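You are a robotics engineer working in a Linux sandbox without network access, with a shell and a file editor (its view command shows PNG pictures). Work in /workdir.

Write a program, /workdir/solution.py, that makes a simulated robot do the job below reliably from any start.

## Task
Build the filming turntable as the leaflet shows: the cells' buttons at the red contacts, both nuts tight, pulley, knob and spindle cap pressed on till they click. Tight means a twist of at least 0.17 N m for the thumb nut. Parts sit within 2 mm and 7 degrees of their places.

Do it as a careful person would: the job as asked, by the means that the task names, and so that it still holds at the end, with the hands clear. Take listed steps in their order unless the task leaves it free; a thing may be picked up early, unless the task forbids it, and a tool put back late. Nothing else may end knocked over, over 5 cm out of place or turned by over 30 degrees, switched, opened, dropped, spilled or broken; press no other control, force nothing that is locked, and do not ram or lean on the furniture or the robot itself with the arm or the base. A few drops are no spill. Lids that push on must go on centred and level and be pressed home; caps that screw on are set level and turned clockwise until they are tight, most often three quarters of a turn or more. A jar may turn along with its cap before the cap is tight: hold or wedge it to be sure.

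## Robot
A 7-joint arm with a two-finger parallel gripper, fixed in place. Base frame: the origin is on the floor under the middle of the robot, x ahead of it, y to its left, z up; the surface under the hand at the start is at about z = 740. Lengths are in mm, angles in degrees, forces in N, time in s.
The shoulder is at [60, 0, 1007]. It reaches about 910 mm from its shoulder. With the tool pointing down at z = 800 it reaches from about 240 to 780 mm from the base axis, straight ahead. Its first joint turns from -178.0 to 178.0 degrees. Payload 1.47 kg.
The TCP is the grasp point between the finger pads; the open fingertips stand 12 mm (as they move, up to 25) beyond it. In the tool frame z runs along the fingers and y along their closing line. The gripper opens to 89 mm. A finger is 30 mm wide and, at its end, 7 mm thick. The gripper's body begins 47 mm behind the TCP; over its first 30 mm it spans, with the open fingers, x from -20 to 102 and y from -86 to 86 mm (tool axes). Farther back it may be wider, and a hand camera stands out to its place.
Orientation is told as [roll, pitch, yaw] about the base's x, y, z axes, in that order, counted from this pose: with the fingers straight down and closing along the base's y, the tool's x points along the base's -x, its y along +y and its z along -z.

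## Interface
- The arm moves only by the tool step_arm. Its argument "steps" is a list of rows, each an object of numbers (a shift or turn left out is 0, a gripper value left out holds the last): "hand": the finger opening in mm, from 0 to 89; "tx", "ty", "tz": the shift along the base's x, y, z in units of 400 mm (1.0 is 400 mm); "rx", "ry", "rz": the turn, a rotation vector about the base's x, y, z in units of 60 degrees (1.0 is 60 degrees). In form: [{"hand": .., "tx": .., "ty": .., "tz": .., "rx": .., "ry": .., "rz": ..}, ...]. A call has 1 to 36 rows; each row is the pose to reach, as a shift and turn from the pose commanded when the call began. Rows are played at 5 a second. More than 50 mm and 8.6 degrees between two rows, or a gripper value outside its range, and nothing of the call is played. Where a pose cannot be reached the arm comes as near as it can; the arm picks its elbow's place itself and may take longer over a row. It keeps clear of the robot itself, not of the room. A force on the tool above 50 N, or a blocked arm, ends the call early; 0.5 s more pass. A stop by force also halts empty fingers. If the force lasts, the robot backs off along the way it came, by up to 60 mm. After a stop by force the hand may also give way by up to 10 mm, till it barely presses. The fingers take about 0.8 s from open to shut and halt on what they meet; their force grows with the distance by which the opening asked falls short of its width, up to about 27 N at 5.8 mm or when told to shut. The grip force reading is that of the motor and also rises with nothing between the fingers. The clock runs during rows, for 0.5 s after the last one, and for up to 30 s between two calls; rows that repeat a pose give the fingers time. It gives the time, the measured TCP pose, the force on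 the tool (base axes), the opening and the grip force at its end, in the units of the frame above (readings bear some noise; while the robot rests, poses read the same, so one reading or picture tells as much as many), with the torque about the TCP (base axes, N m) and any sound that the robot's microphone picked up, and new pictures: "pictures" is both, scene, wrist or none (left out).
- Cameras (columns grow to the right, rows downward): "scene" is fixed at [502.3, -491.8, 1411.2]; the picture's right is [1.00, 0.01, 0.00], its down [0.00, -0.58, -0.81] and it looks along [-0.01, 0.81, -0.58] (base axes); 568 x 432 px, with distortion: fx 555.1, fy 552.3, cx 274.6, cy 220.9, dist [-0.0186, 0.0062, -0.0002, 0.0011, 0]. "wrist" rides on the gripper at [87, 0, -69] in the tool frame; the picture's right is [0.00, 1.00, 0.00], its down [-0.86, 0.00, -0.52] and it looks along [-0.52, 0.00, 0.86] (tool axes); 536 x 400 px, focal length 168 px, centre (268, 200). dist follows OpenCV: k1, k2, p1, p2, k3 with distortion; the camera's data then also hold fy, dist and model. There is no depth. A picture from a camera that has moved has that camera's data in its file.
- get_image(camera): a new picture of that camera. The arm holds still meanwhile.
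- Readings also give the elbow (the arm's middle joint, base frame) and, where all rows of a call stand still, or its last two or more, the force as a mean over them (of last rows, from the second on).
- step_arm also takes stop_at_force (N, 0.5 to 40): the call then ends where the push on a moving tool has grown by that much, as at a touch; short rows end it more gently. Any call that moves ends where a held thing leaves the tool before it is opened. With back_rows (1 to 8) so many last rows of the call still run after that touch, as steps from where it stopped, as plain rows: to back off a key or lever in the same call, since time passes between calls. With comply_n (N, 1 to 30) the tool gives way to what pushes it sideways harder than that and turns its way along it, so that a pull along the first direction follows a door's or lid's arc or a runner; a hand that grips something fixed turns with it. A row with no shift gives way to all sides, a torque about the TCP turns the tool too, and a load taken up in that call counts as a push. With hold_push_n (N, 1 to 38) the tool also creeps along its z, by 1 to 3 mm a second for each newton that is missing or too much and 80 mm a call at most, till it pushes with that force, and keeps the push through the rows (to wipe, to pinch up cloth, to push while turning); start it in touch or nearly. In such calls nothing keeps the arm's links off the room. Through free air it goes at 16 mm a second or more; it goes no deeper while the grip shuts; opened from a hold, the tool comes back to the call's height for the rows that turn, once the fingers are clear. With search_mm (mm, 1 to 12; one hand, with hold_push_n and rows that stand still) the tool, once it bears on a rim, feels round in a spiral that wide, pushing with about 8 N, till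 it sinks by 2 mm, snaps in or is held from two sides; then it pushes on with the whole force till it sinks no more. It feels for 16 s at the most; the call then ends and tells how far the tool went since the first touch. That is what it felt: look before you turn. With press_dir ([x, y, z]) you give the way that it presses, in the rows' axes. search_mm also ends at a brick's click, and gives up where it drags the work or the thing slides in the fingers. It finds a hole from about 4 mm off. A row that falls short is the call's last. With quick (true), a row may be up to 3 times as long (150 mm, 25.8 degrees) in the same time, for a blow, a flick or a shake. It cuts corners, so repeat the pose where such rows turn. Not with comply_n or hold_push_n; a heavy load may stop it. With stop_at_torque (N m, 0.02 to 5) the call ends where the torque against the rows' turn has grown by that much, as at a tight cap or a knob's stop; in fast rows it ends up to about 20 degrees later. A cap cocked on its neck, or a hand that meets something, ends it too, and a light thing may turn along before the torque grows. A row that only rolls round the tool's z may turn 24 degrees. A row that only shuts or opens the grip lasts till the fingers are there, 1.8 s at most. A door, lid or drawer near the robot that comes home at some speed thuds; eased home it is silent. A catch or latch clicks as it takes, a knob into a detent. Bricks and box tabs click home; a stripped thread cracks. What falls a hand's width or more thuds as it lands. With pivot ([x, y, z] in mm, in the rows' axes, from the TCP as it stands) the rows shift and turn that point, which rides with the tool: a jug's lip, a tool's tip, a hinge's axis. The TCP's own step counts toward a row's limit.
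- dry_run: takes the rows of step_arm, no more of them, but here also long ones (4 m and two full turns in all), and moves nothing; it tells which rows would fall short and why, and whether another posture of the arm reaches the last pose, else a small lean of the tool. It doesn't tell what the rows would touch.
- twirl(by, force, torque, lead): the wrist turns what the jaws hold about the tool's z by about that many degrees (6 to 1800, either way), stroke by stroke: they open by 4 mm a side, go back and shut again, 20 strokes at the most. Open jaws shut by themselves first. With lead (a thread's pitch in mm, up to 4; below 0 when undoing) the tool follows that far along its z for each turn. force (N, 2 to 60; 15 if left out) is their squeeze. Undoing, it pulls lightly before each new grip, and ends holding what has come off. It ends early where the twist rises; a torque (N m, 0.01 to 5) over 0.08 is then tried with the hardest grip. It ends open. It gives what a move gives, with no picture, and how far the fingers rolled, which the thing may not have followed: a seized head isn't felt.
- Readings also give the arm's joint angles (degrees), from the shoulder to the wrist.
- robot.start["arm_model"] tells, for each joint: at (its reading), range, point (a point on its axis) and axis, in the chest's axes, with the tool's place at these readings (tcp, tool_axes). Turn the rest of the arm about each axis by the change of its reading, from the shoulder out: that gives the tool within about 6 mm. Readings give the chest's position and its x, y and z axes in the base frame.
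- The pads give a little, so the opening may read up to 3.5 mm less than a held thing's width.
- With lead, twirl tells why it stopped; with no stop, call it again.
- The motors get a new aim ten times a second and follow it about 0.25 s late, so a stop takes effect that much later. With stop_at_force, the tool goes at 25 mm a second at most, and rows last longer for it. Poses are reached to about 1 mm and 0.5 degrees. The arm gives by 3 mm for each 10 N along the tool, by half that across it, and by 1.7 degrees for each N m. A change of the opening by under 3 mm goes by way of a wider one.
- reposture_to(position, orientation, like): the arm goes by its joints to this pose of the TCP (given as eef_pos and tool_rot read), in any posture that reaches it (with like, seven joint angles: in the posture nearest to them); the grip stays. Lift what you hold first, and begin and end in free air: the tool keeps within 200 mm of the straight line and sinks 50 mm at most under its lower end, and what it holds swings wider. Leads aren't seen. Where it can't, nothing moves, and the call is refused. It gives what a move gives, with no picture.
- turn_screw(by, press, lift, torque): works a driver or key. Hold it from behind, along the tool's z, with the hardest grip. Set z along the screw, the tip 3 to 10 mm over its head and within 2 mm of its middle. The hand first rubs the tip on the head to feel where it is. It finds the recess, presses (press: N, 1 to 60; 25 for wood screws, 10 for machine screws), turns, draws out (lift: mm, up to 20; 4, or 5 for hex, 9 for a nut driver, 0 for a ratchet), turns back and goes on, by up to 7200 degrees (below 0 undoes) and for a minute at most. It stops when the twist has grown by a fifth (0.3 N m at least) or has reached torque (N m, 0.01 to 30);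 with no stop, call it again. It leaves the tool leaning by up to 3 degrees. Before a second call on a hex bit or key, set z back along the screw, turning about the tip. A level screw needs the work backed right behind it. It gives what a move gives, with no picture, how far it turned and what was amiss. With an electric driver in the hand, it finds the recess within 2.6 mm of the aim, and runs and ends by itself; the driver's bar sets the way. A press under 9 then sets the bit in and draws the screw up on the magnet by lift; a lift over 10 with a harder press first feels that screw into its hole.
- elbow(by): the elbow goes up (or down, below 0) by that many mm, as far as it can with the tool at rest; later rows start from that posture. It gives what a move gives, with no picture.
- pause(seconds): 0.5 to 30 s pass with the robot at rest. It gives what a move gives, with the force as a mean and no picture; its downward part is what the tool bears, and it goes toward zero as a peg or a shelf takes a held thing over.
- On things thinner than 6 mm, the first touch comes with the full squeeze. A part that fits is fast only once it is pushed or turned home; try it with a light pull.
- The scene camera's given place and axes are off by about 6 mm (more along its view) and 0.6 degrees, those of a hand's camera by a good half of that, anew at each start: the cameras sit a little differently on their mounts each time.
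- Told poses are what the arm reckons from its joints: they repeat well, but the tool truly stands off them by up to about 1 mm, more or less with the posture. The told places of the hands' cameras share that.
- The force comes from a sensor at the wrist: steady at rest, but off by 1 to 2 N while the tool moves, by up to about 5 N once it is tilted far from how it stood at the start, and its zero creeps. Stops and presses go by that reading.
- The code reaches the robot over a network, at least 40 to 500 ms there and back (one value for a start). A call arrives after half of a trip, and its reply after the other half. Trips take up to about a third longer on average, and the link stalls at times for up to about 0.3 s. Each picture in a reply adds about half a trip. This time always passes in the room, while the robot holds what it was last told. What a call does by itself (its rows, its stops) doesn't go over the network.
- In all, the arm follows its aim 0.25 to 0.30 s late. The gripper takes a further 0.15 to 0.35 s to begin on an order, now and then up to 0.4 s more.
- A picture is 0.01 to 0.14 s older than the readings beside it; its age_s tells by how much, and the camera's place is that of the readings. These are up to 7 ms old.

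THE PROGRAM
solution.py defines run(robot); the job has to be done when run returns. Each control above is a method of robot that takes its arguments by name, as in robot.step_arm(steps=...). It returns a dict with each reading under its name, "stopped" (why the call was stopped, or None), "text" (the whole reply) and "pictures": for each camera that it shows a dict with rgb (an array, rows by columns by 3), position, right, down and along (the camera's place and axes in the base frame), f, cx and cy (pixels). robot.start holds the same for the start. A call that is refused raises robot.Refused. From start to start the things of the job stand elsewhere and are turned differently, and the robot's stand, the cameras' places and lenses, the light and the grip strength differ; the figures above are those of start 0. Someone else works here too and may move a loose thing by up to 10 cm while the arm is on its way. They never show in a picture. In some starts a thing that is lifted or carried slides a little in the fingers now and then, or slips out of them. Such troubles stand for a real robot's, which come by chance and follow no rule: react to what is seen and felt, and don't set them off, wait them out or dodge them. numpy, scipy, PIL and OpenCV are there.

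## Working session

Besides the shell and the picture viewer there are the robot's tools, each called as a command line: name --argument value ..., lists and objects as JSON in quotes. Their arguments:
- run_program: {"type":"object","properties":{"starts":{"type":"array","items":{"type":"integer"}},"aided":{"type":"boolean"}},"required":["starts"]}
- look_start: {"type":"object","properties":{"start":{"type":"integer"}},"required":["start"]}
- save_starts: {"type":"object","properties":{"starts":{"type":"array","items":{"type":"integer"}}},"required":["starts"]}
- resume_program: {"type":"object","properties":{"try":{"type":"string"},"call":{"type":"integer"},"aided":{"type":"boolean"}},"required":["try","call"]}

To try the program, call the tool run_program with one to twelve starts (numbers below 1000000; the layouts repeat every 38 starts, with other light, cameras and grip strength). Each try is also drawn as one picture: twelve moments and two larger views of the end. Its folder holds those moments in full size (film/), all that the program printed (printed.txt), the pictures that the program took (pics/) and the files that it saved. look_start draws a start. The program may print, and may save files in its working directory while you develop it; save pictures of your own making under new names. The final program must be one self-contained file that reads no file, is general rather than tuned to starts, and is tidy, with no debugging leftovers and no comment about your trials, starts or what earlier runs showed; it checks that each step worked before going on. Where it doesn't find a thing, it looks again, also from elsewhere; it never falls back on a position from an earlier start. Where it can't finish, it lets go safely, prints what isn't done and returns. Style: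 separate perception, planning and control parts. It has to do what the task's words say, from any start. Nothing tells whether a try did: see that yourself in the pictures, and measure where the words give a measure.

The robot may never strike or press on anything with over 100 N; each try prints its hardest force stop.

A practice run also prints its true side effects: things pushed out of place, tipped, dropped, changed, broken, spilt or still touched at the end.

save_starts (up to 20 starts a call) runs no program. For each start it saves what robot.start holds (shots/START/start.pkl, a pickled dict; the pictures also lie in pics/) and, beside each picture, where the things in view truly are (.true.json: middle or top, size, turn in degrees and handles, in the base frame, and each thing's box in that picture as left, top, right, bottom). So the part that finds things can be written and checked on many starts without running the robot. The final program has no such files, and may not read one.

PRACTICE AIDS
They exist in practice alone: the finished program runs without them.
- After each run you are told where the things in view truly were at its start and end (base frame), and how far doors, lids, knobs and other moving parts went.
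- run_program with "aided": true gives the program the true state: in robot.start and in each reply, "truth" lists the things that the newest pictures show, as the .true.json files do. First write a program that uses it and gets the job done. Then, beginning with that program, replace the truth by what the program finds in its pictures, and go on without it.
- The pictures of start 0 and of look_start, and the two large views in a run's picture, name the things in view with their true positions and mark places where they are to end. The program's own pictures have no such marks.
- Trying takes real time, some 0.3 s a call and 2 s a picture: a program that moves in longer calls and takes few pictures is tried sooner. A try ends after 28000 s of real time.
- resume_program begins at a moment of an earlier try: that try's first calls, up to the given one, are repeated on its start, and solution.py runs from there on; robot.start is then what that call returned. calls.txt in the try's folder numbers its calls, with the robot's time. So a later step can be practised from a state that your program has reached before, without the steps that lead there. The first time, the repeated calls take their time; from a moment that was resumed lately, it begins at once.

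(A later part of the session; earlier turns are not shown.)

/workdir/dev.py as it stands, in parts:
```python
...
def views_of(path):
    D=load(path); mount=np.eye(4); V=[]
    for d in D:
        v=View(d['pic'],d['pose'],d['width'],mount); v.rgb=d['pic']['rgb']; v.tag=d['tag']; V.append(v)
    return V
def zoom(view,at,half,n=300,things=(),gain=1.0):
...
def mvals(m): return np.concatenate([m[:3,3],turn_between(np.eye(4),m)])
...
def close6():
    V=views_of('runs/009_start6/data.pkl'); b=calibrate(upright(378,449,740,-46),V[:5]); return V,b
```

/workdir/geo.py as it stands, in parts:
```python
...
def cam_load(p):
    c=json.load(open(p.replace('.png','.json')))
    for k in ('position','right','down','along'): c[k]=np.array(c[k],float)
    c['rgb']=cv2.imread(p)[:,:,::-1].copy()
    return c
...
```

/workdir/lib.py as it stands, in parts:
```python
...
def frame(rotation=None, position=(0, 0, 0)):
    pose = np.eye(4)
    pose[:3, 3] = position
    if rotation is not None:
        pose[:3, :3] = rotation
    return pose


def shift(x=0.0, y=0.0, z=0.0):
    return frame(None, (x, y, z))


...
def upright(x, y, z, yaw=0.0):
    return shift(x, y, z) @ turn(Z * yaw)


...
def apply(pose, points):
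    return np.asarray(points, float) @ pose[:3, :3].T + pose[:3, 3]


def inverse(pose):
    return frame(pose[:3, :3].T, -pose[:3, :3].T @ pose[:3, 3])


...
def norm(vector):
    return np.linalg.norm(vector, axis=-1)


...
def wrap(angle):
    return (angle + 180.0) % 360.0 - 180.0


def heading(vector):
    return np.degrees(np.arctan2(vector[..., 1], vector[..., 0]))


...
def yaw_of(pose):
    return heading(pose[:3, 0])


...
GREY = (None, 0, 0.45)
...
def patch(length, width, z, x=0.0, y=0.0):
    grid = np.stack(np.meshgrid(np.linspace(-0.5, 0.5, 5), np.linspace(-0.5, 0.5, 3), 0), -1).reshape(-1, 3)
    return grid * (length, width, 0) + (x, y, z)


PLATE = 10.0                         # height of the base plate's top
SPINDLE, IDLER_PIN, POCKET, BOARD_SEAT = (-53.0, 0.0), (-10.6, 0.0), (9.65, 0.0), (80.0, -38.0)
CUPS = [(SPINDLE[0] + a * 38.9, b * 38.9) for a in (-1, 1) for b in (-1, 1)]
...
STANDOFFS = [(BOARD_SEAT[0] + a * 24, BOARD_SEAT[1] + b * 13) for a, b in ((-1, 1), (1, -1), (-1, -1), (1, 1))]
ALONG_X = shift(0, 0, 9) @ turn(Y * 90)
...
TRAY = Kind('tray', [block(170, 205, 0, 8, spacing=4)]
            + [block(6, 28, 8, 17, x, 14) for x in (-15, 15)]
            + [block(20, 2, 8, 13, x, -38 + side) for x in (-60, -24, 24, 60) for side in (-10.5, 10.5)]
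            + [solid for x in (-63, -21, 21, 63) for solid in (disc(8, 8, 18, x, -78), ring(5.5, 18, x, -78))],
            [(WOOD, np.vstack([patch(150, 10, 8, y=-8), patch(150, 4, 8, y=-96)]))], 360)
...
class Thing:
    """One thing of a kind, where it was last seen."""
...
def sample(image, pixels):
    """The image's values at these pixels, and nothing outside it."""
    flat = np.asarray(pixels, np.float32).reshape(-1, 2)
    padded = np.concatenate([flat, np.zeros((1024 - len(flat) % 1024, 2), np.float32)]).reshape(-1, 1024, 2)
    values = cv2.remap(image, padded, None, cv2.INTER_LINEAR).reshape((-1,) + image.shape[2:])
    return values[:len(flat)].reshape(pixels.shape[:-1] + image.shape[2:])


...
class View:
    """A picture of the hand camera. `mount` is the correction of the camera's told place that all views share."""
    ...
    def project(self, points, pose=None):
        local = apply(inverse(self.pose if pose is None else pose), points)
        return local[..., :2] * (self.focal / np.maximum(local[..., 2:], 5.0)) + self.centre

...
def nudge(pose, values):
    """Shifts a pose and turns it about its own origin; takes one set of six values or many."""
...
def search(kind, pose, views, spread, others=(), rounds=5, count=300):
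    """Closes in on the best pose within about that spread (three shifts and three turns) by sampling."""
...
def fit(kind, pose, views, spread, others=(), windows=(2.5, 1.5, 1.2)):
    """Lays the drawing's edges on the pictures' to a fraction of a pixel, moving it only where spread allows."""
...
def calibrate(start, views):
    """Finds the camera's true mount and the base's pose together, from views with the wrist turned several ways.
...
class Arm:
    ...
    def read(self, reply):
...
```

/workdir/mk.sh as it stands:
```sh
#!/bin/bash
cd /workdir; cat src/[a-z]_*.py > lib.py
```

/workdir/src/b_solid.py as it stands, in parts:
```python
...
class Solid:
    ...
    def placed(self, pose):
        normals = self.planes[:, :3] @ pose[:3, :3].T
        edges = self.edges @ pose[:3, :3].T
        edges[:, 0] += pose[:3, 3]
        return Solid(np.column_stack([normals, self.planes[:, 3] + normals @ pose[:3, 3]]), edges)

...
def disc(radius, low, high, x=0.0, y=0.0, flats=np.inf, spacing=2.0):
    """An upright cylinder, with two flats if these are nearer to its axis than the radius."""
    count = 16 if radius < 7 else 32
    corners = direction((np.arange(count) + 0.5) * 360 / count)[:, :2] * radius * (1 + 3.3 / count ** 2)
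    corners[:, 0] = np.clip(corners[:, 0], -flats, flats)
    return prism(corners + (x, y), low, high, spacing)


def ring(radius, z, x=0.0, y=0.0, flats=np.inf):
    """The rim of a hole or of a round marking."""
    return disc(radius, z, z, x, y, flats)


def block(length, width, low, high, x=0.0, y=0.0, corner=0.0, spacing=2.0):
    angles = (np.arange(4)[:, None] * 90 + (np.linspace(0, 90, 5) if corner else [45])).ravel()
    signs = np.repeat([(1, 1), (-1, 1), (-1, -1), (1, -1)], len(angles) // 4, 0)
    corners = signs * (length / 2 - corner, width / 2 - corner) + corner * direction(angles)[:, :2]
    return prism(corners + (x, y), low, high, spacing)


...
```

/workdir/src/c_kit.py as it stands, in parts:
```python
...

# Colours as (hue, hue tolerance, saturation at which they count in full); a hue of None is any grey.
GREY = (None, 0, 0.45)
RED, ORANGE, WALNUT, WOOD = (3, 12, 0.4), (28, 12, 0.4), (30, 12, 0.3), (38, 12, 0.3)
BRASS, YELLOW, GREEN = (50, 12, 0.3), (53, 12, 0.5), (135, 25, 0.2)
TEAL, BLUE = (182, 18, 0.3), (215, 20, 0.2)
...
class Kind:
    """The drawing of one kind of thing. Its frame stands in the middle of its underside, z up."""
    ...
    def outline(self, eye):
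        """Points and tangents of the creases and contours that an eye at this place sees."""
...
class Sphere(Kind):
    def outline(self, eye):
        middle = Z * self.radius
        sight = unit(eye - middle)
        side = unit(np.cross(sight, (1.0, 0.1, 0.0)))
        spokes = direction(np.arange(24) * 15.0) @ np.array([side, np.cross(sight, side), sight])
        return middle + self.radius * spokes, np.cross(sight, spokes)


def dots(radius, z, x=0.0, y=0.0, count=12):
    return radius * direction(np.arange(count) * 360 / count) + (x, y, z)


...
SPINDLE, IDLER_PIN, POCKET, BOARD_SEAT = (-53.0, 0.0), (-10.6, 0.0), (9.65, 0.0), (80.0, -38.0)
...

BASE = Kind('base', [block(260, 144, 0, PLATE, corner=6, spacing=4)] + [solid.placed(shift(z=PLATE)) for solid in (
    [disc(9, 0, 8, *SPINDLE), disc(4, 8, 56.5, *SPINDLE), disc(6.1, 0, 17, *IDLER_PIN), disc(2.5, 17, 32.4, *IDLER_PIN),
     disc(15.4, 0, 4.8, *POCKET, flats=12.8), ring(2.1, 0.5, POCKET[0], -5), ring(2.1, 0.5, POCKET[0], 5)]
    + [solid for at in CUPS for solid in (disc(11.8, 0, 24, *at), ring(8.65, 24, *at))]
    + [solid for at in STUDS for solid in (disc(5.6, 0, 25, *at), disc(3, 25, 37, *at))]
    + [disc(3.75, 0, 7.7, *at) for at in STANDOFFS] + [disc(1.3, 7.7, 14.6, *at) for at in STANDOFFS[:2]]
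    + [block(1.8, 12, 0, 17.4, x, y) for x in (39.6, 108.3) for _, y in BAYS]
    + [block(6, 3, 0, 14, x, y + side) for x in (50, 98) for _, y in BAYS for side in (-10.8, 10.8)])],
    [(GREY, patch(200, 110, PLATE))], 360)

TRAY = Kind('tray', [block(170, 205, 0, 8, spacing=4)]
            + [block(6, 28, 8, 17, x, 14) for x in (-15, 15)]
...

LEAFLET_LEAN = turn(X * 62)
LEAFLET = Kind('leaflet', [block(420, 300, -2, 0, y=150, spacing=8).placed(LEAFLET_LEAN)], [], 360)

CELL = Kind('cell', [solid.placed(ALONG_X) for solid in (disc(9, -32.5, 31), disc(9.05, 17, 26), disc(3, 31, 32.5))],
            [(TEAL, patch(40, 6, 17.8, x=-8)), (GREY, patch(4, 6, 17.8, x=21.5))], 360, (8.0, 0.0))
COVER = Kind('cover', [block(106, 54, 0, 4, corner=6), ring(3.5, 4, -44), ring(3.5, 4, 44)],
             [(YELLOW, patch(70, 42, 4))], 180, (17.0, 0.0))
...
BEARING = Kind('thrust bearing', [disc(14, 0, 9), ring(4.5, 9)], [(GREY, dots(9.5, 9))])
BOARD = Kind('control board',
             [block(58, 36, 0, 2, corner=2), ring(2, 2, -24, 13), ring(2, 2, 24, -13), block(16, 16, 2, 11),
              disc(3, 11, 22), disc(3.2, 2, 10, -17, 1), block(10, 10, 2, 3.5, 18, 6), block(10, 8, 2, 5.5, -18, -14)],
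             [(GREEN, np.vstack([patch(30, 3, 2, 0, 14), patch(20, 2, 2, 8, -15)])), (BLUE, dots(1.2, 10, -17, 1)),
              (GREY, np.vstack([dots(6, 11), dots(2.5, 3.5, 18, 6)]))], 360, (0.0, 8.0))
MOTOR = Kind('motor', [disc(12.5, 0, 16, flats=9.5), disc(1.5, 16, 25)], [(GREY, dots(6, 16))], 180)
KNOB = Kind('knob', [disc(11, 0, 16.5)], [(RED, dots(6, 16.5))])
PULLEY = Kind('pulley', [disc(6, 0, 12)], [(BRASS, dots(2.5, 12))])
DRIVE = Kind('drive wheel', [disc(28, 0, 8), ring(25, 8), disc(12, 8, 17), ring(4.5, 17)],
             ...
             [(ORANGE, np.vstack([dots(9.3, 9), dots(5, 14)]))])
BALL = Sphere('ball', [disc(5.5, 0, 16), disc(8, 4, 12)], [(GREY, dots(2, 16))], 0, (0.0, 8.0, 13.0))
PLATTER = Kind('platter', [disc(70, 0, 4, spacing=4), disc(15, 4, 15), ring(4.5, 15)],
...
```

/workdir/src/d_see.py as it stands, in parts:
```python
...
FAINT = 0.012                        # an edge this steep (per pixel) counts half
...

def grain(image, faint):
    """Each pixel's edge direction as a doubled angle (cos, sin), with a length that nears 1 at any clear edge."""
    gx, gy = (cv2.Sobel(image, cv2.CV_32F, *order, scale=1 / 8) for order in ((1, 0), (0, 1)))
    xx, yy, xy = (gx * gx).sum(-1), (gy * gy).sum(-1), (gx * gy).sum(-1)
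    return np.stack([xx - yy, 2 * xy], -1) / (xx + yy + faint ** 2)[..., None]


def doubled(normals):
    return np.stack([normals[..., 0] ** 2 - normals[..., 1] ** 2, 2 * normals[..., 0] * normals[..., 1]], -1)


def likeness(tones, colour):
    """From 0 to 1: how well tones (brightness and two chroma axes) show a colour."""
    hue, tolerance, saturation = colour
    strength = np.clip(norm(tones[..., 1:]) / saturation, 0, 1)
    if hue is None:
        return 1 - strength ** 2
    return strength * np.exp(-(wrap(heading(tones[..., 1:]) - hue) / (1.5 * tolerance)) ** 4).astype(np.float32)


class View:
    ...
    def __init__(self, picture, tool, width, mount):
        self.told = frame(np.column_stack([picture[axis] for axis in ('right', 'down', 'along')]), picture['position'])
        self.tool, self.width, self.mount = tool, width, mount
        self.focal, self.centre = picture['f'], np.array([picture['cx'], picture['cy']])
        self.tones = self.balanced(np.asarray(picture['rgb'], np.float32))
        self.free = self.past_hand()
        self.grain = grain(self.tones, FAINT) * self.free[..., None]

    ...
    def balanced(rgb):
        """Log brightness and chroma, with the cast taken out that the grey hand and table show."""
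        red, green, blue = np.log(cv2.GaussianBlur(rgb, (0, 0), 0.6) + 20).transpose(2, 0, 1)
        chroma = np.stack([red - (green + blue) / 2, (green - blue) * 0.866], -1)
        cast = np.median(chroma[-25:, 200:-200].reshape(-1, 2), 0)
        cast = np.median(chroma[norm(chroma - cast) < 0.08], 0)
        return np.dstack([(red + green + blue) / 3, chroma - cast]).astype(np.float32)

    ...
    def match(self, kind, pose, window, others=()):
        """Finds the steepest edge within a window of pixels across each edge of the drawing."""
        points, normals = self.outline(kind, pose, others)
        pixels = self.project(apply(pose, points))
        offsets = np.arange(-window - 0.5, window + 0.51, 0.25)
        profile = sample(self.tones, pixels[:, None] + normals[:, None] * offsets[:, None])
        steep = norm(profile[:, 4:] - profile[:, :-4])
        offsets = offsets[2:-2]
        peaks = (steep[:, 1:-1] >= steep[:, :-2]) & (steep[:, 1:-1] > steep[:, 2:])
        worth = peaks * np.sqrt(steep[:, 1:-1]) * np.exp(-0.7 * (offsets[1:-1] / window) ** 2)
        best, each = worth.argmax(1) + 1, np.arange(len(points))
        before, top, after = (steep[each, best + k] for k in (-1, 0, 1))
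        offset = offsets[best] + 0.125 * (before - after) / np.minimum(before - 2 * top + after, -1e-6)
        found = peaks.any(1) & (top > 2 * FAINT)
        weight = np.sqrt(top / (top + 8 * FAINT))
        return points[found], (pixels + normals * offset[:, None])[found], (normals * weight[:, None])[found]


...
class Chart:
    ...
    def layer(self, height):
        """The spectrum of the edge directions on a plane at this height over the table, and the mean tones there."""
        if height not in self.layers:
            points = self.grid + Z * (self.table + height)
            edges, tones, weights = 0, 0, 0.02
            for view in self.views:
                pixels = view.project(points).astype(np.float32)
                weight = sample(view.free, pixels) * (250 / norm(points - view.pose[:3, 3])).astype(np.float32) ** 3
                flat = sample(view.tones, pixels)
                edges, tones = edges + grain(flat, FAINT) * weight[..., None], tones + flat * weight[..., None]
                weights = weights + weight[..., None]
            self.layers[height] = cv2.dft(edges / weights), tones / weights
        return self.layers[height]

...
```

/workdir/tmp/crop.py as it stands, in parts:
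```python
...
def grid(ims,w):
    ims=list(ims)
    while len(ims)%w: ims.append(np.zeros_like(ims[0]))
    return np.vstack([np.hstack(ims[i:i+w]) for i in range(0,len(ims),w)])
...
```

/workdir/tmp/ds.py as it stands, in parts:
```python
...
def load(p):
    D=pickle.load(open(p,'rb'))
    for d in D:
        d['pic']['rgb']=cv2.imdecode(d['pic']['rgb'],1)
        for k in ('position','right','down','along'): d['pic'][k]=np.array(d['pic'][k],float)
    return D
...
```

View /workdir/tmp/a.png

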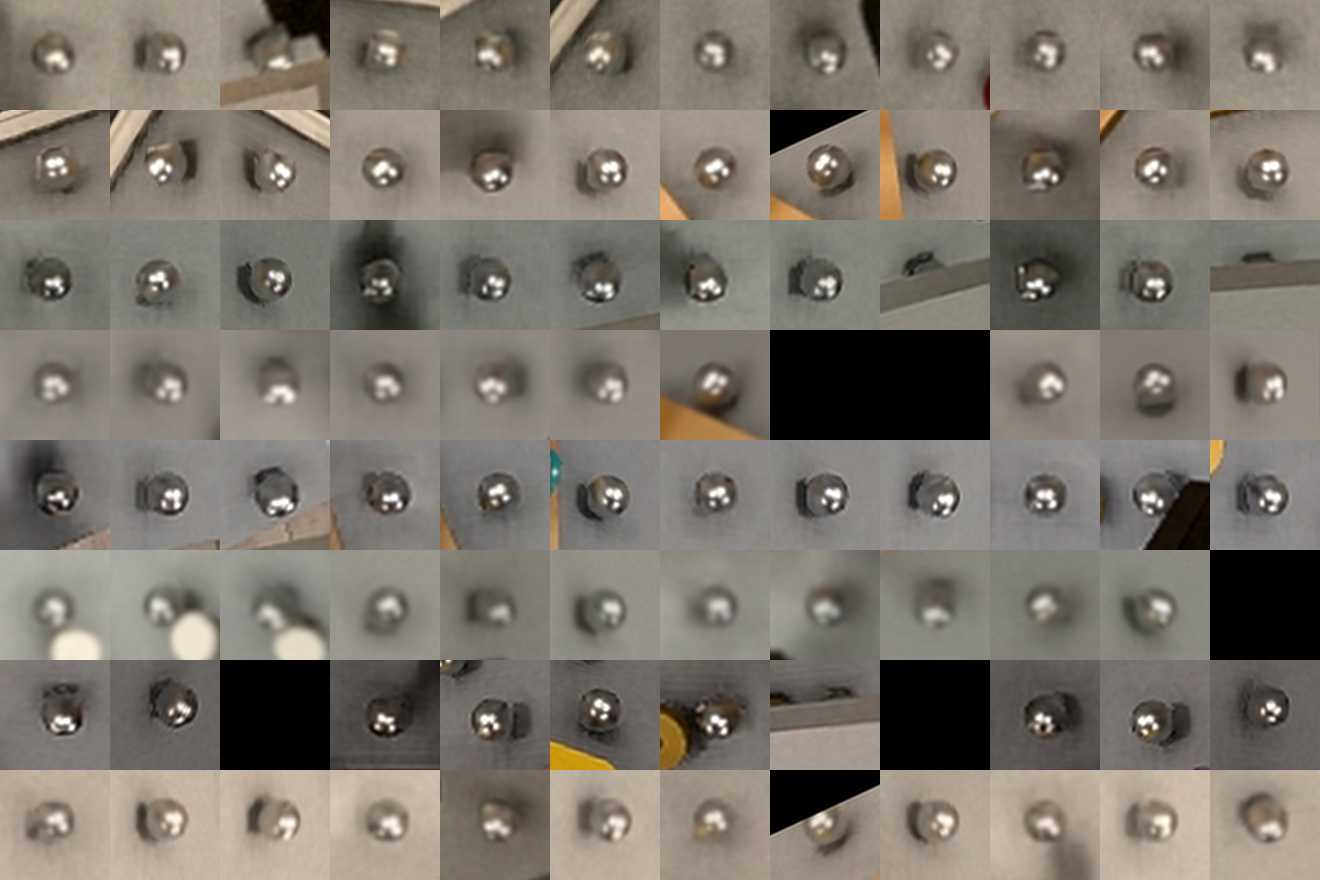

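```bash
cd /workdir; cat > tmp/dims.py <<'E'
from dev import *
def steepness(kind,pose,views,others=()):
    tot=0;n=0
    for v in views:
        P,N=v.outline(kind,pose,others); px=v.project(apply(pose,P))
        g=norm(sample(v.tones[...,:3].copy(),px+.5*N)-sample(v.tones[...,:3].copy(),px-.5*N)); tot+=np.sqrt(g).sum(); n+=len(g)
    return tot/max(n,1)
def tune(build,par,cases,spread,span=1.5):
    par=dict(par); cases=[list(c) for c in cases]
    for it in range(3):
        k=build(**par)
        for c in cases: c[0]=fit(k,c[0],c[1],spread)
        for name in par:
            vals=par[name]+np.linspace(-span,span,9)/(1+it)
            sc=[sum(steepness(build(**{**par,name:x}),c[0],c[1]) for c in cases) for x in vals]
            par[name]=round(float(vals[np.argmax(sc)]),2)
    print(par,[(c[0][:3,3],round(yaw_of(c[0]),1)) for c in cases],flush=True); return par,build(**par),cases
K=lambda s:Kind('x',s,[])
E
cat > tmp/t5.py <<'E'
from tmp.dims import *
V,b=close6(); ims=[]
par,k,c=tune(lambda r,f,h,sr,sh:K([disc(r,0,h,flats=f),disc(sr,h,sh)]),dict(r=12.5,f=9.5,h=16,sr=1.5,sh=25),[(upright(571.8,33,740,-80),V[20:25])],(2,2,0,0,0,3))
par,k,c=tune(lambda t,hr,pw,ph,sr,sh,cx,cy,cr,ch,qx,qy,qw,qh,ux,uy,ul,uw,uh,hx,hy:K([block(58,36,0,t,corner=2),ring(hr,t,-hx,hy),ring(hr,t,hx,-hy),block(pw,pw,t,ph),disc(sr,ph,sh),disc(cr,t,ch,cx,cy),block(qw,qw,t,qh,qx,qy),block(ul,uw,t,uh,ux,uy)]),
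  dict(t=2,hr=2,pw=16,ph=11,sr=3,sh=22,cx=-17,cy=1,cr=3.2,ch=10,qx=18,qy=6,qw=10,qh=3.5,ux=-18,uy=-14,ul=10,uw=8,uh=5.5,hx=24,hy=13),[(upright(503.4,307.5,748,70),V[5:10])],(2,2,1,0,0,3),1.2)
ims+=[zoom(v,apply(c[0][0],Z*8),38,400,[Thing(k,c[0][0])]) for v in V[5:9]]
par,k,c=tune(lambda l,w,cr,hr,hx:K([block(l,w,0,4,corner=cr),ring(hr,4,-hx),ring(hr,4,hx)]),dict(l=106,w=54,cr=6,hr=3.5,hx=44),[(upright(596,285,757,-45),V[10:15])],(2,2,1,0,0,3))
cov=c[0][0]
par,k,c=tune(lambda a,b,b0,b1,br,be:K([s.placed(ALONG_X) for s in (disc(9,a,b),disc(9.05,b0,b1),disc(br,b,be))]),dict(a=-32.5,b=31,b0=17,b1=26,br=3,be=32.5),[(upright(549,179,748,-45),V[15:20]),(upright(490,238,748,-45),V[15:20]+V[5:10])],(1,1,1,0,0,3))
cells=[Thing(k,x[0]) for x in c]
ims+=[zoom(v,apply(c[0][0],Z*8),45,400,cells) for v in V[15:19]]
def tray(l,w,rx,ry,rl,rw,rh,ax,bx,cy,cs,cl,ch,gx,gy,gr,gi,gh):
    return K([block(l,w,0,8,spacing=4)]+[block(rw,rl,8,rh,x,ry) for x in (-rx,rx)]+[block(cl,2,8,ch,x,cy+side) for x in (-ax,-bx,bx,ax) for side in (-cs,cs)]+[s for x in (-3*gx,-gx,gx,3*gx) for s in (disc(gr,8,gh,x,gy),ring(gi,gh,x,gy))])
p=cov@shift(0,-70,-17); p=search(TRAY,p,V[5:20],(4,4,0,0,0,1))
par,k,c=tune(tray,dict(l=170,w=205,rx=15,ry=14,rl=28,rw=6,rh=17,ax=60,bx=24,cy=-38,cs=10.5,cl=20,ch=13,gx=21,gy=-78,gr=8,gi=5.5,gh=18),[(p,[V[i] for i in (6,10,11,13,15,16,17,18,19)])],(1,1,0,0,0,1),3)
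print(inverse(c[0][0])@cov,[apply(inverse(c[0][0]),t.position) for t in cells])
ims+=[zoom(v,apply(c[0][0],(0,-30,8)),100,400,[Thing(k,c[0][0])]) for v in (V[11],V[16],V[17],V[18])]
cv2.imwrite('tmp/a.png',grid(ims,4))
E
time python3 -m tmp.t5
```

```text
{'r': 12.31, 'f': 9.88, 'h': 14.88, 'sr': 0.0, 'sh': 22.25} [(array([572.09,  32.87, 740.  ]), np.float64(-79.3))]
{'t': 2.0, 'hr': 1.95, 'pw': 17.05, 'ph': 11.75, 'sr': 2.85, 'sh': 22.2, 'cx': -17.85, 'cy': 1.0, 'cr': 3.05, 'ch': 8.7, 'qx': 18.65, 'qy': 7.05, 'qw': 10.65, 'qh': 3.4, 'ux': -18.55, 'uy': -13.55, 'ul': 10.45, 'uw': 8.0, 'uh': 5.8, 'hx': 23.85, 'hy': 13.0} [(array([503.56, 307.33, 747.05]), np.float64(70.6))]
{'l': 106.75, 'w': 53.49, 'cr': 6.68, 'hr': 3.0, 'hx': 44.69} [(array([596.92, 284.59, 755.77]), np.float64(-44.8))]
{'a': -32.12, 'b': 30.62, 'b0': 16.88, 'b1': 26.75, 'br': 2.5, 'be': 29.75} [(array([550.19, 178.34, 746.67]), np.float64(-44.9)), (array([490.7 , 237.71, 746.78]), np.float64(-44.8))]
{'l': 169.62, 'w': 200.25, 'rx': 15.0, 'ry': 9.75, 'rl': 26.25, 'rw': 5.37, 'rh': 17.0, 'ax': 56.38, 'bx': 23.5, 'cy': -41.25, 'cs': 9.0, 'cl': 21.5, 'ch': 14.88, 'gx': 19.88, 'gy': -81.88, 'gr': 5.75, 'gi': 5.0, 'gh': 15.13} [(array([548.75, 236.37, 738.77]), np.float64(-44.8))]
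[[ 1.   -0.    0.    0.17]
 [ 0.    1.    0.   68.16]
 [ 0.    0.    1.   17.  ]
 [ 0.    0.    0.    1.  ]] [array([ 41.94, -40.14,   7.89]), array([-42.1 , -39.98,   8.  ])]
real	0m36.474s
user	0m37.193s
sys	0m0.240s
```

View /workdir/tmp/a.png

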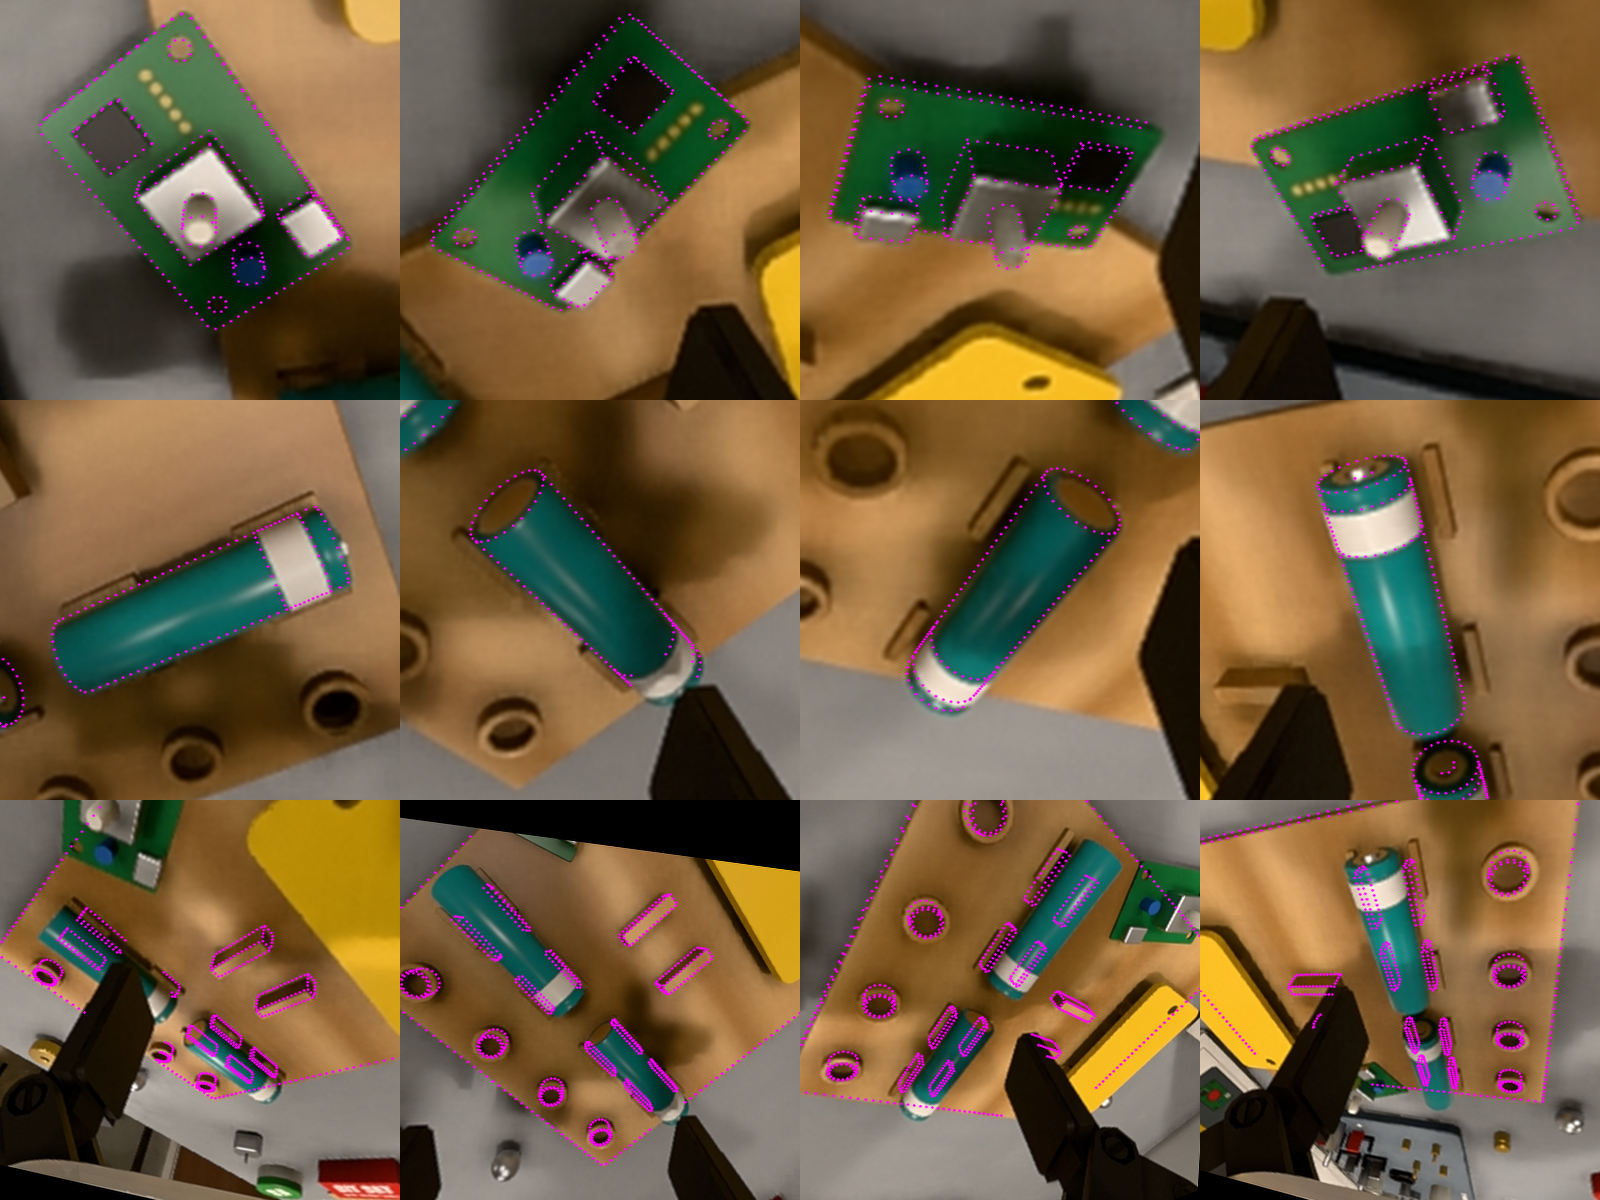

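```bash
cd /workdir; cat >> dev.py <<'E'
import glob,json
def pic_view(path,mount,width=89):
    from geo import cam_load
    c=cam_load(path); told=frame(np.column_stack([c[k] for k in('right','down','along')]),c['position'])
    s,co=0.5191,0.8547
    cam=frame(np.column_stack([(0,1,0),(-co,0,-s),(-s,0,co)]),(87,0,-69))
    v=View(c,told@inverse(cam),width,mount); v.rgb=c['rgb']; v.tag=path[-13:-10]; return v
def close24():
    m=nudge(np.eye(4),[0.3,2.7,4.0,0,0.17,-0.3]); return {int(p[-13:-10]):pic_view(p,m) for p in sorted(glob.glob('runs/005_start24/pics/*wrist.png'))}
E
cat > tmp/t6.py <<'E'
from tmp.dims import *
import lib
V=views_of(SETS[24]); print(inverse(V[0].tool)@V[0].told)
W=close24(); vs=[W[k] for k in (3,5,6,7,9,10,11,14,16,17,20,21,22,25,27,28)]
def base(pl,pw,pc,pb,sr,sh,shr,sth,ir,ih,ipr,iph,ix,pr,pf,ph,px,gz,cr,ch,ci,cz,tr,th,tpr,tph,ty,fr,fh,fpr,fph,k0,k1,kh,kw,by0,by1,sdx,sdh,sdo):
    bays=(by0,by1)
    return Kind('base',[block(pl,pw,pb,PLATE,corner=pc,spacing=4)]+[s.placed(shift(z=PLATE)) for s in ([disc(sr,0,sh,*SPINDLE),disc(shr,sh,sth,*SPINDLE),disc(ir,0,ih,ix,0),disc(ipr,ih,iph,ix,0),disc(pr,0,ph,px,0,flats=pf),ring(2.1,gz,px,-5),ring(2.1,gz,px,5)]
    +[s for at in CUPS for s in (disc(cr,0,ch,*at),ring(ci,cz,*at))]+[s for x in (30,118) for s in (disc(tr,0,th,x,ty),disc(tpr,th,tph,x,ty))]
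    +[disc(fr,0,fh,*at) for at in STANDOFFS]+[disc(fpr,fh,fph,*at) for at in STANDOFFS[:2]]+[block(1.8,kw,0,kh,x,y) for x in (k0,k1) for y in bays]
    +[block(6,3,0,sdh,x,y+side) for x in (74-sdx,74+sdx) for y in bays for side in (-sdo,sdo)])],[(GREY, patch(200, 110, PLATE))],360)
par=dict(pl=260,pw=144,pc=6,pb=0,sr=9,sh=8,shr=4,sth=56.5,ir=6.1,ih=17,ipr=2.5,iph=32.4,ix=-10.6,pr=15.4,pf=12.8,ph=4.8,px=9.65,gz=0.5,cr=11.8,ch=24,ci=8.65,cz=24,tr=5.6,th=25,tpr=3,tph=37,ty=34.7,fr=3.75,fh=7.7,fpr=1.3,fph=14.6,k0=39.6,k1=108.3,kh=17.4,kw=12,by0=20.1,by1=49.4,sdx=24,sdh=14,sdo=10.8)
p=upright(495.4,326,740,-48.25)
for it in range(2):
    lib.BASE=base(**par); p=calibrate(p,vs).pose; print(p[:3,3],yaw_of(p),mvals(vs[0].mount),fit(lib.BASE,p,vs,(1,1,1,0,0,1))[:3,3])
    for name in par:
        vals=par[name]+np.linspace(-1.5,1.5,7)/(1+it)
        sc=[steepness(base(**{**par,name:x}),p,vs[it::2]) for x in vals]; par[name]=round(float(vals[np.argmax(sc)]),2)
    print(par,flush=True)
k=base(**par); pickle.dump((p,vs[0].mount,par),open('tmp/base24.pkl','wb'))
ims=[zoom(W[i],apply(p,at),48,400,th) for th in ([],[Thing(k,p)]) for i,at in ((5,(-30,-10,25)),(10,(-20,10,25)),(6,(74,-30,15)),(17,(74,35,25)))]
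cv2.imwrite('tmp/a.png',grid(ims,4))
E
time python3 -m tmp.t6
```

```text
[[ -0.    -0.86  -0.52  85.68]
 [  1.    -0.     0.     0.22]
 [ -0.    -0.52   0.86 -69.47]
 [  0.     0.     0.     1.  ]]
[495.42 326.03 740.  ] -48.24841665901386 [ 0.27  2.64  3.87 -0.02  0.21 -0.46] [495.42 326.03 740.01]
{'pl': 258.5, 'pw': 143.5, 'pc': 7.5, 'pb': -1.5, 'sr': 9.0, 'sh': 8.0, 'shr': 3.5, 'sth': 55.5, 'ir': 6.1, 'ih': 17.5, 'ipr': 2.0, 'iph': 32.9, 'ix': -10.6, 'pr': 15.4, 'pf': 11.8, 'ph': 4.8, 'px': 9.65, 'gz': -1.0, 'cr': 11.8, 'ch': 24.5, 'ci': 7.15, 'cz': 22.5, 'tr': 5.6, 'th': 25.0, 'tpr': 2.0, 'tph': 37.0, 'ty': 34.7, 'fr': 3.75, 'fh': 7.7, 'fpr': 1.3, 'fph': 14.6, 'k0': 39.6, 'k1': 108.3, 'kh': 17.4, 'kw': 12.0, 'by0': 20.1, 'by1': 49.4, 'sdx': 24.0, 'sdh': 13.0, 'sdo': 10.8}
[495.42 325.96 740.  ] -48.22972959795563 [ 0.35  2.71  3.81 -0.01  0.18 -0.46] [495.42 325.96 740.01]
{'pl': 257.75, 'pw': 143.5, 'pc': 8.25, 'pb': -2.25, 'sr': 9.0, 'sh': 7.75, 'shr': 3.75, 'sth': 54.75, 'ir': 6.1, 'ih': 17.25, 'ipr': 2.0, 'iph': 32.65, 'ix': -10.6, 'pr': 15.15, 'pf': 12.3, 'ph': 5.55, 'px': 9.65, 'gz': -1.75, 'cr': 11.55, 'ch': 24.25, 'ci': 6.4, 'cz': 21.75, 'tr': 5.6, 'th': 24.75, 'tpr': 2.5, 'tph': 37.0, 'ty': 34.7, 'fr': 3.75, 'fh': 7.7, 'fpr': 1.3, 'fph': 14.35, 'k0': 39.6, 'k1': 108.55, 'kh': 17.15, 'kw': 11.75, 'by0': 20.1, 'by1': 49.4, 'sdx': 24.0, 'sdh': 12.75, 'sdo': 10.8}
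real	1m17.877s
user	1m21.245s
sys	0m0.456s
```

View /workdir/tmp/a.png

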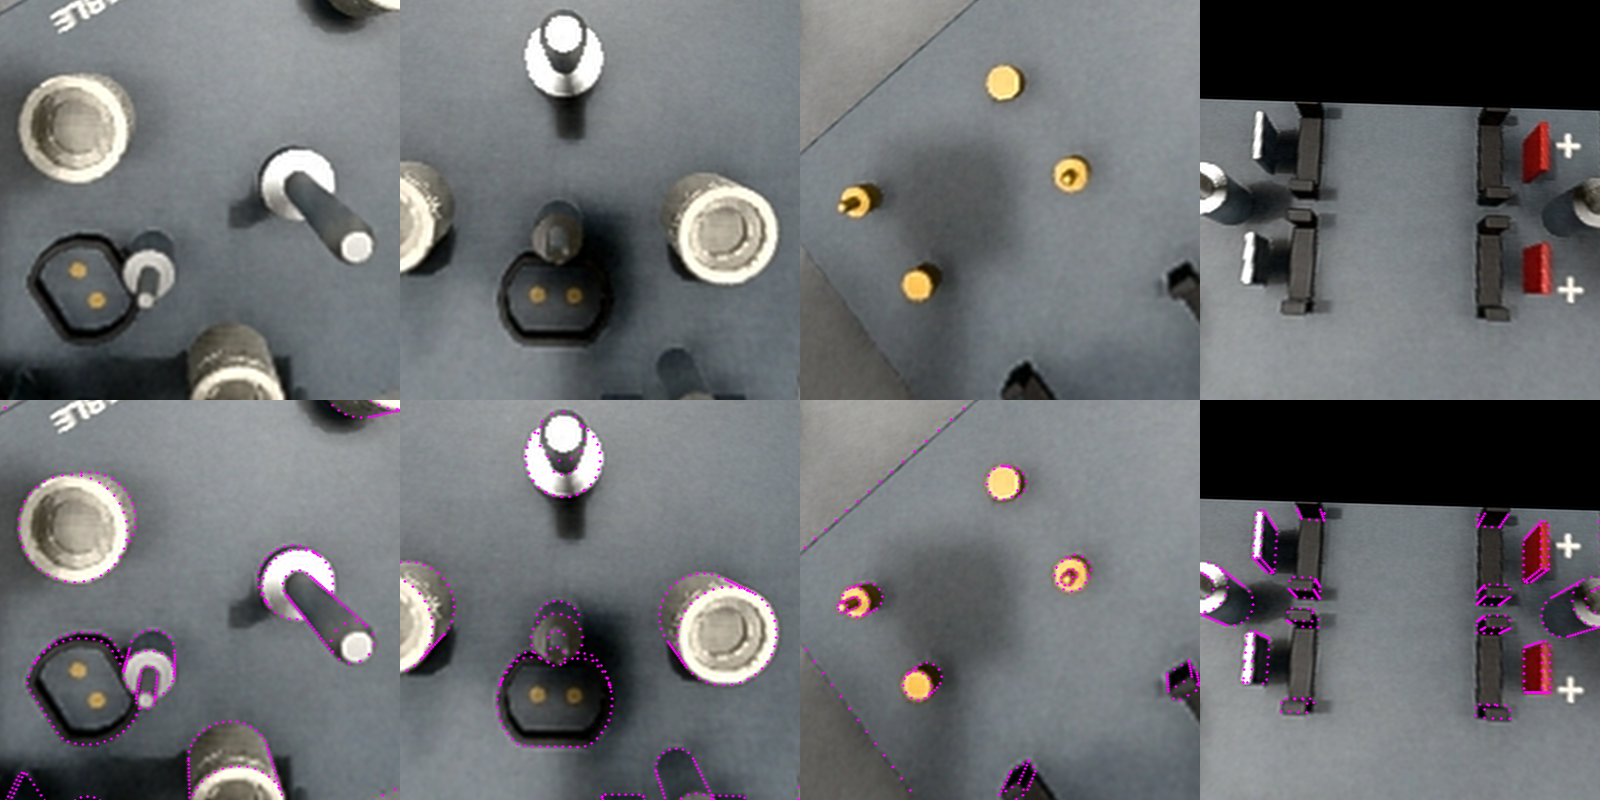

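```bash
cd /workdir; python3 - <<'E'
s=open('src/c_kit.py').read()
s=s.replace("[block(260, 144, 0, PLATE, corner=6, spacing=4)]","[block(259, 143.5, 0, PLATE - 0.3, corner=7, spacing=6)]")
s=s.replace("disc(4, 8, 56.5, *SPINDLE), disc(6.1, 0, 17, *IDLER_PIN), disc(2.5, 17, 32.4, *IDLER_PIN)","disc(3.8, 8, 56, *SPINDLE), disc(6, 0, 17, *IDLER_PIN), disc(2.3, 17, 32.5, *IDLER_PIN)")
s=s.replace("disc(15.4, 0, 4.8, *POCKET, flats=12.8), ring(2.1, 0.5, POCKET[0], -5), ring(2.1, 0.5, POCKET[0], 5)]","disc(15.3, 0, 5, *POCKET, flats=12.5), ring(13.1, 5, *POCKET, flats=10.2)]")
s=s.replace("disc(11.8, 0, 24, *at), ring(8.65, 24, *at)","disc(11.7, 0, 24.3, *at), ring(8.65, 24.3, *at)").replace("disc(3, 25, 37, *at)","disc(2.6, 25, 37, *at)").replace("block(6, 3, 0, 14, x","block(6, 3, 0, 13, x")
a=s.index("TRAY = Kind"); b=s.index("LEAFLET_LEAN =")
s=s[:a]+'''TRAY = Kind('tray', [block(170, 200, 0, 8, spacing=4)] + [block(5.5, 26, 8, 17, x, 10) for x in (-15, 15)]
            + [block(20, 2, 8, 13, x, y) for x in (-60, -24, 24, 60) for y in (-51, -29)]
            + [solid for x in (-60, -20, 20, 60) for solid in (disc(8.3, 8, 15, x, -80), ring(5.8, 15, x, -80))],
            [(WOOD, np.vstack([patch(150, 10, 8, y=-14), patch(150, 4, 8, y=-94)]))], 360)

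'''+s[b:]
s=s.replace("disc(9, -32.5, 31), disc(9.05, 17, 26), disc(3, 31, 32.5)","disc(9, -32.3, 30.7), disc(9.05, 17, 26.7), disc(3, 30.7, 32.5)").replace("ring(3.5, 4, -44), ring(3.5, 4, 44)","ring(3.2, 4, -44), ring(3.2, 4, 44)")
a=s.index("BOARD = Kind"); b=s.index("KNOB =")
s=s[:a]+'''BOARD = Kind('control board',
             [block(58, 36, 0, 1.8, corner=2), ring(1.9, 1.8, -24, 13), ring(1.9, 1.8, 24, -13),
              block(17, 17, 1.8, 11.5), disc(2.9, 11.5, 22), disc(3.1, 1.8, 9, -18, 1),
              block(10.5, 10.5, 1.8, 3.3, 18.6, 7), block(10.4, 8, 1.8, 5.7, -18.5, -13.5)],
             [(GREEN, np.vstack([patch(30, 3, 1.8, 0, 14), patch(20, 2, 1.8, 8, -15)])), (BLUE, dots(1.2, 9, -18, 1)),
              (GREY, np.vstack([dots(6, 11.5), dots(2.5, 3.3, 18.6, 7)]))], 360, (0.0, 8.0))
MOTOR = Kind('motor', [disc(12.4, 0, 15, flats=9.6), disc(1.4, 15, 25)], [(GREY, dots(6, 15))], 180)
'''+s[b:]
s=s.replace("[(GREY, dots(2, 16))], 0, (0.0, 8.0, 13.0))","[(GLINT, dots(1, 12))], 0, (0.0, 8.0, 13.0))")
s=s.replace('''a hue of None is any grey.
GREY = (None, 0, 0.45)
''','''a hue of None is any grey.
GREY, GLINT = (None, 0, 0.45), (None, 0, 0.6)
''')
open('src/c_kit.py','w').write(s)
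s=open('src/d_see.py').read()
s=s.replace('''def doubled(''','''def glints(brightness):
    """How much each pixel is the middle of a small bright spot: the lesser curvature, at the best of a few sizes."""
    best = np.zeros_like(brightness)
    for size in (1.4, 2.2, 3.4):
        soft = cv2.GaussianBlur(brightness, (0, 0), size)
        xx, yy, xy = (cv2.Sobel(soft, cv2.CV_32F, *order, scale=size ** 2 / 4) for order in ((2, 0), (0, 2), (1, 1)))
        best = np.maximum(best, -(xx + yy) / 2 - np.hypot((xx - yy) / 2, xy))
    return best


def doubled(''')
s=s.replace("gx, gy = (cv2.Sobel(image, cv2.CV_32F, *order, scale=1 / 8) for","gx, gy = (cv2.Sobel(tones, cv2.CV_32F, *order, scale=1 / 8)[..., :3] for").replace("def grain(image, faint):","def grain(tones):").replace("faint ** 2","FAINT ** 2").replace("grain(self.tones, FAINT)","grain(self.tones)").replace("grain(flat, FAINT)","grain(flat)")
s=s.replace('''(brightness and two chroma axes) show a colour."""
    hue, tolerance, saturation = colour
    strength = np.clip(norm(tones[..., 1:]) / saturation, 0, 1)
    if hue is None:
        return 1 - strength ** 2
    return strength * np.exp(-(wrap(heading(tones[..., 1:]) - hue)''','''(brightness, two chroma axes and glint) show a colour."""
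    hue, tolerance, saturation = colour
    strength = np.clip(norm(tones[..., 1:3]) / saturation, 0, 1)
    if hue is None:
        return (1 - strength ** 2) * (np.tanh(tones[..., 3] / 0.05) if colour is GLINT else 1)
    return strength * np.exp(-(wrap(heading(tones[..., 1:3]) - hue)''')
s=s.replace("        return np.dstack([(red + green + blue) / 3, chroma - cast]).astype(np.float32)","        brightness = (red + green + blue) / 3\n        return np.dstack([brightness, chroma - cast, glints(brightness)]).astype(np.float32)")
s=s.replace("steep = norm(profile[:, 4:] - profile[:, :-4])","steep = norm(profile[:, 4:, :3] - profile[:, :-4, :3])")
open('src/d_see.py','w').write(s)
E
./mk.sh; python3 -m tmp.t1 | awk '{print $1,$(NF-9),$(NF-8)}' | tr '\n' ';'; python3 - <<'E'
from tmp.ds import *
from tmp.crop import *
ims=[cv2.resize(load(SETS[s])[k]['pic']['rgb'][:,:,::-1],None,fx=.6,fy=.6,interpolation=cv2.INTER_AREA) for k in (0,7) for s in (0,1,8,10,15,21,29,30,35,9)]
cv2.imwrite('tmp/a.png',grid(ims,5))
E
```

```text
0 0.18 0.65;1 0.61 [;8 0.64 [;10 0.65 [;11 0.51 0.67;15 0.37 0.64;21 0.63 [;22 0.64 [;24 0.64 [;29 -0.47 0.6;30 -0.15 0.67;35 0.66 [-0.25;37 0.66 [;6 0.65 [;9 0.65 [;
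```

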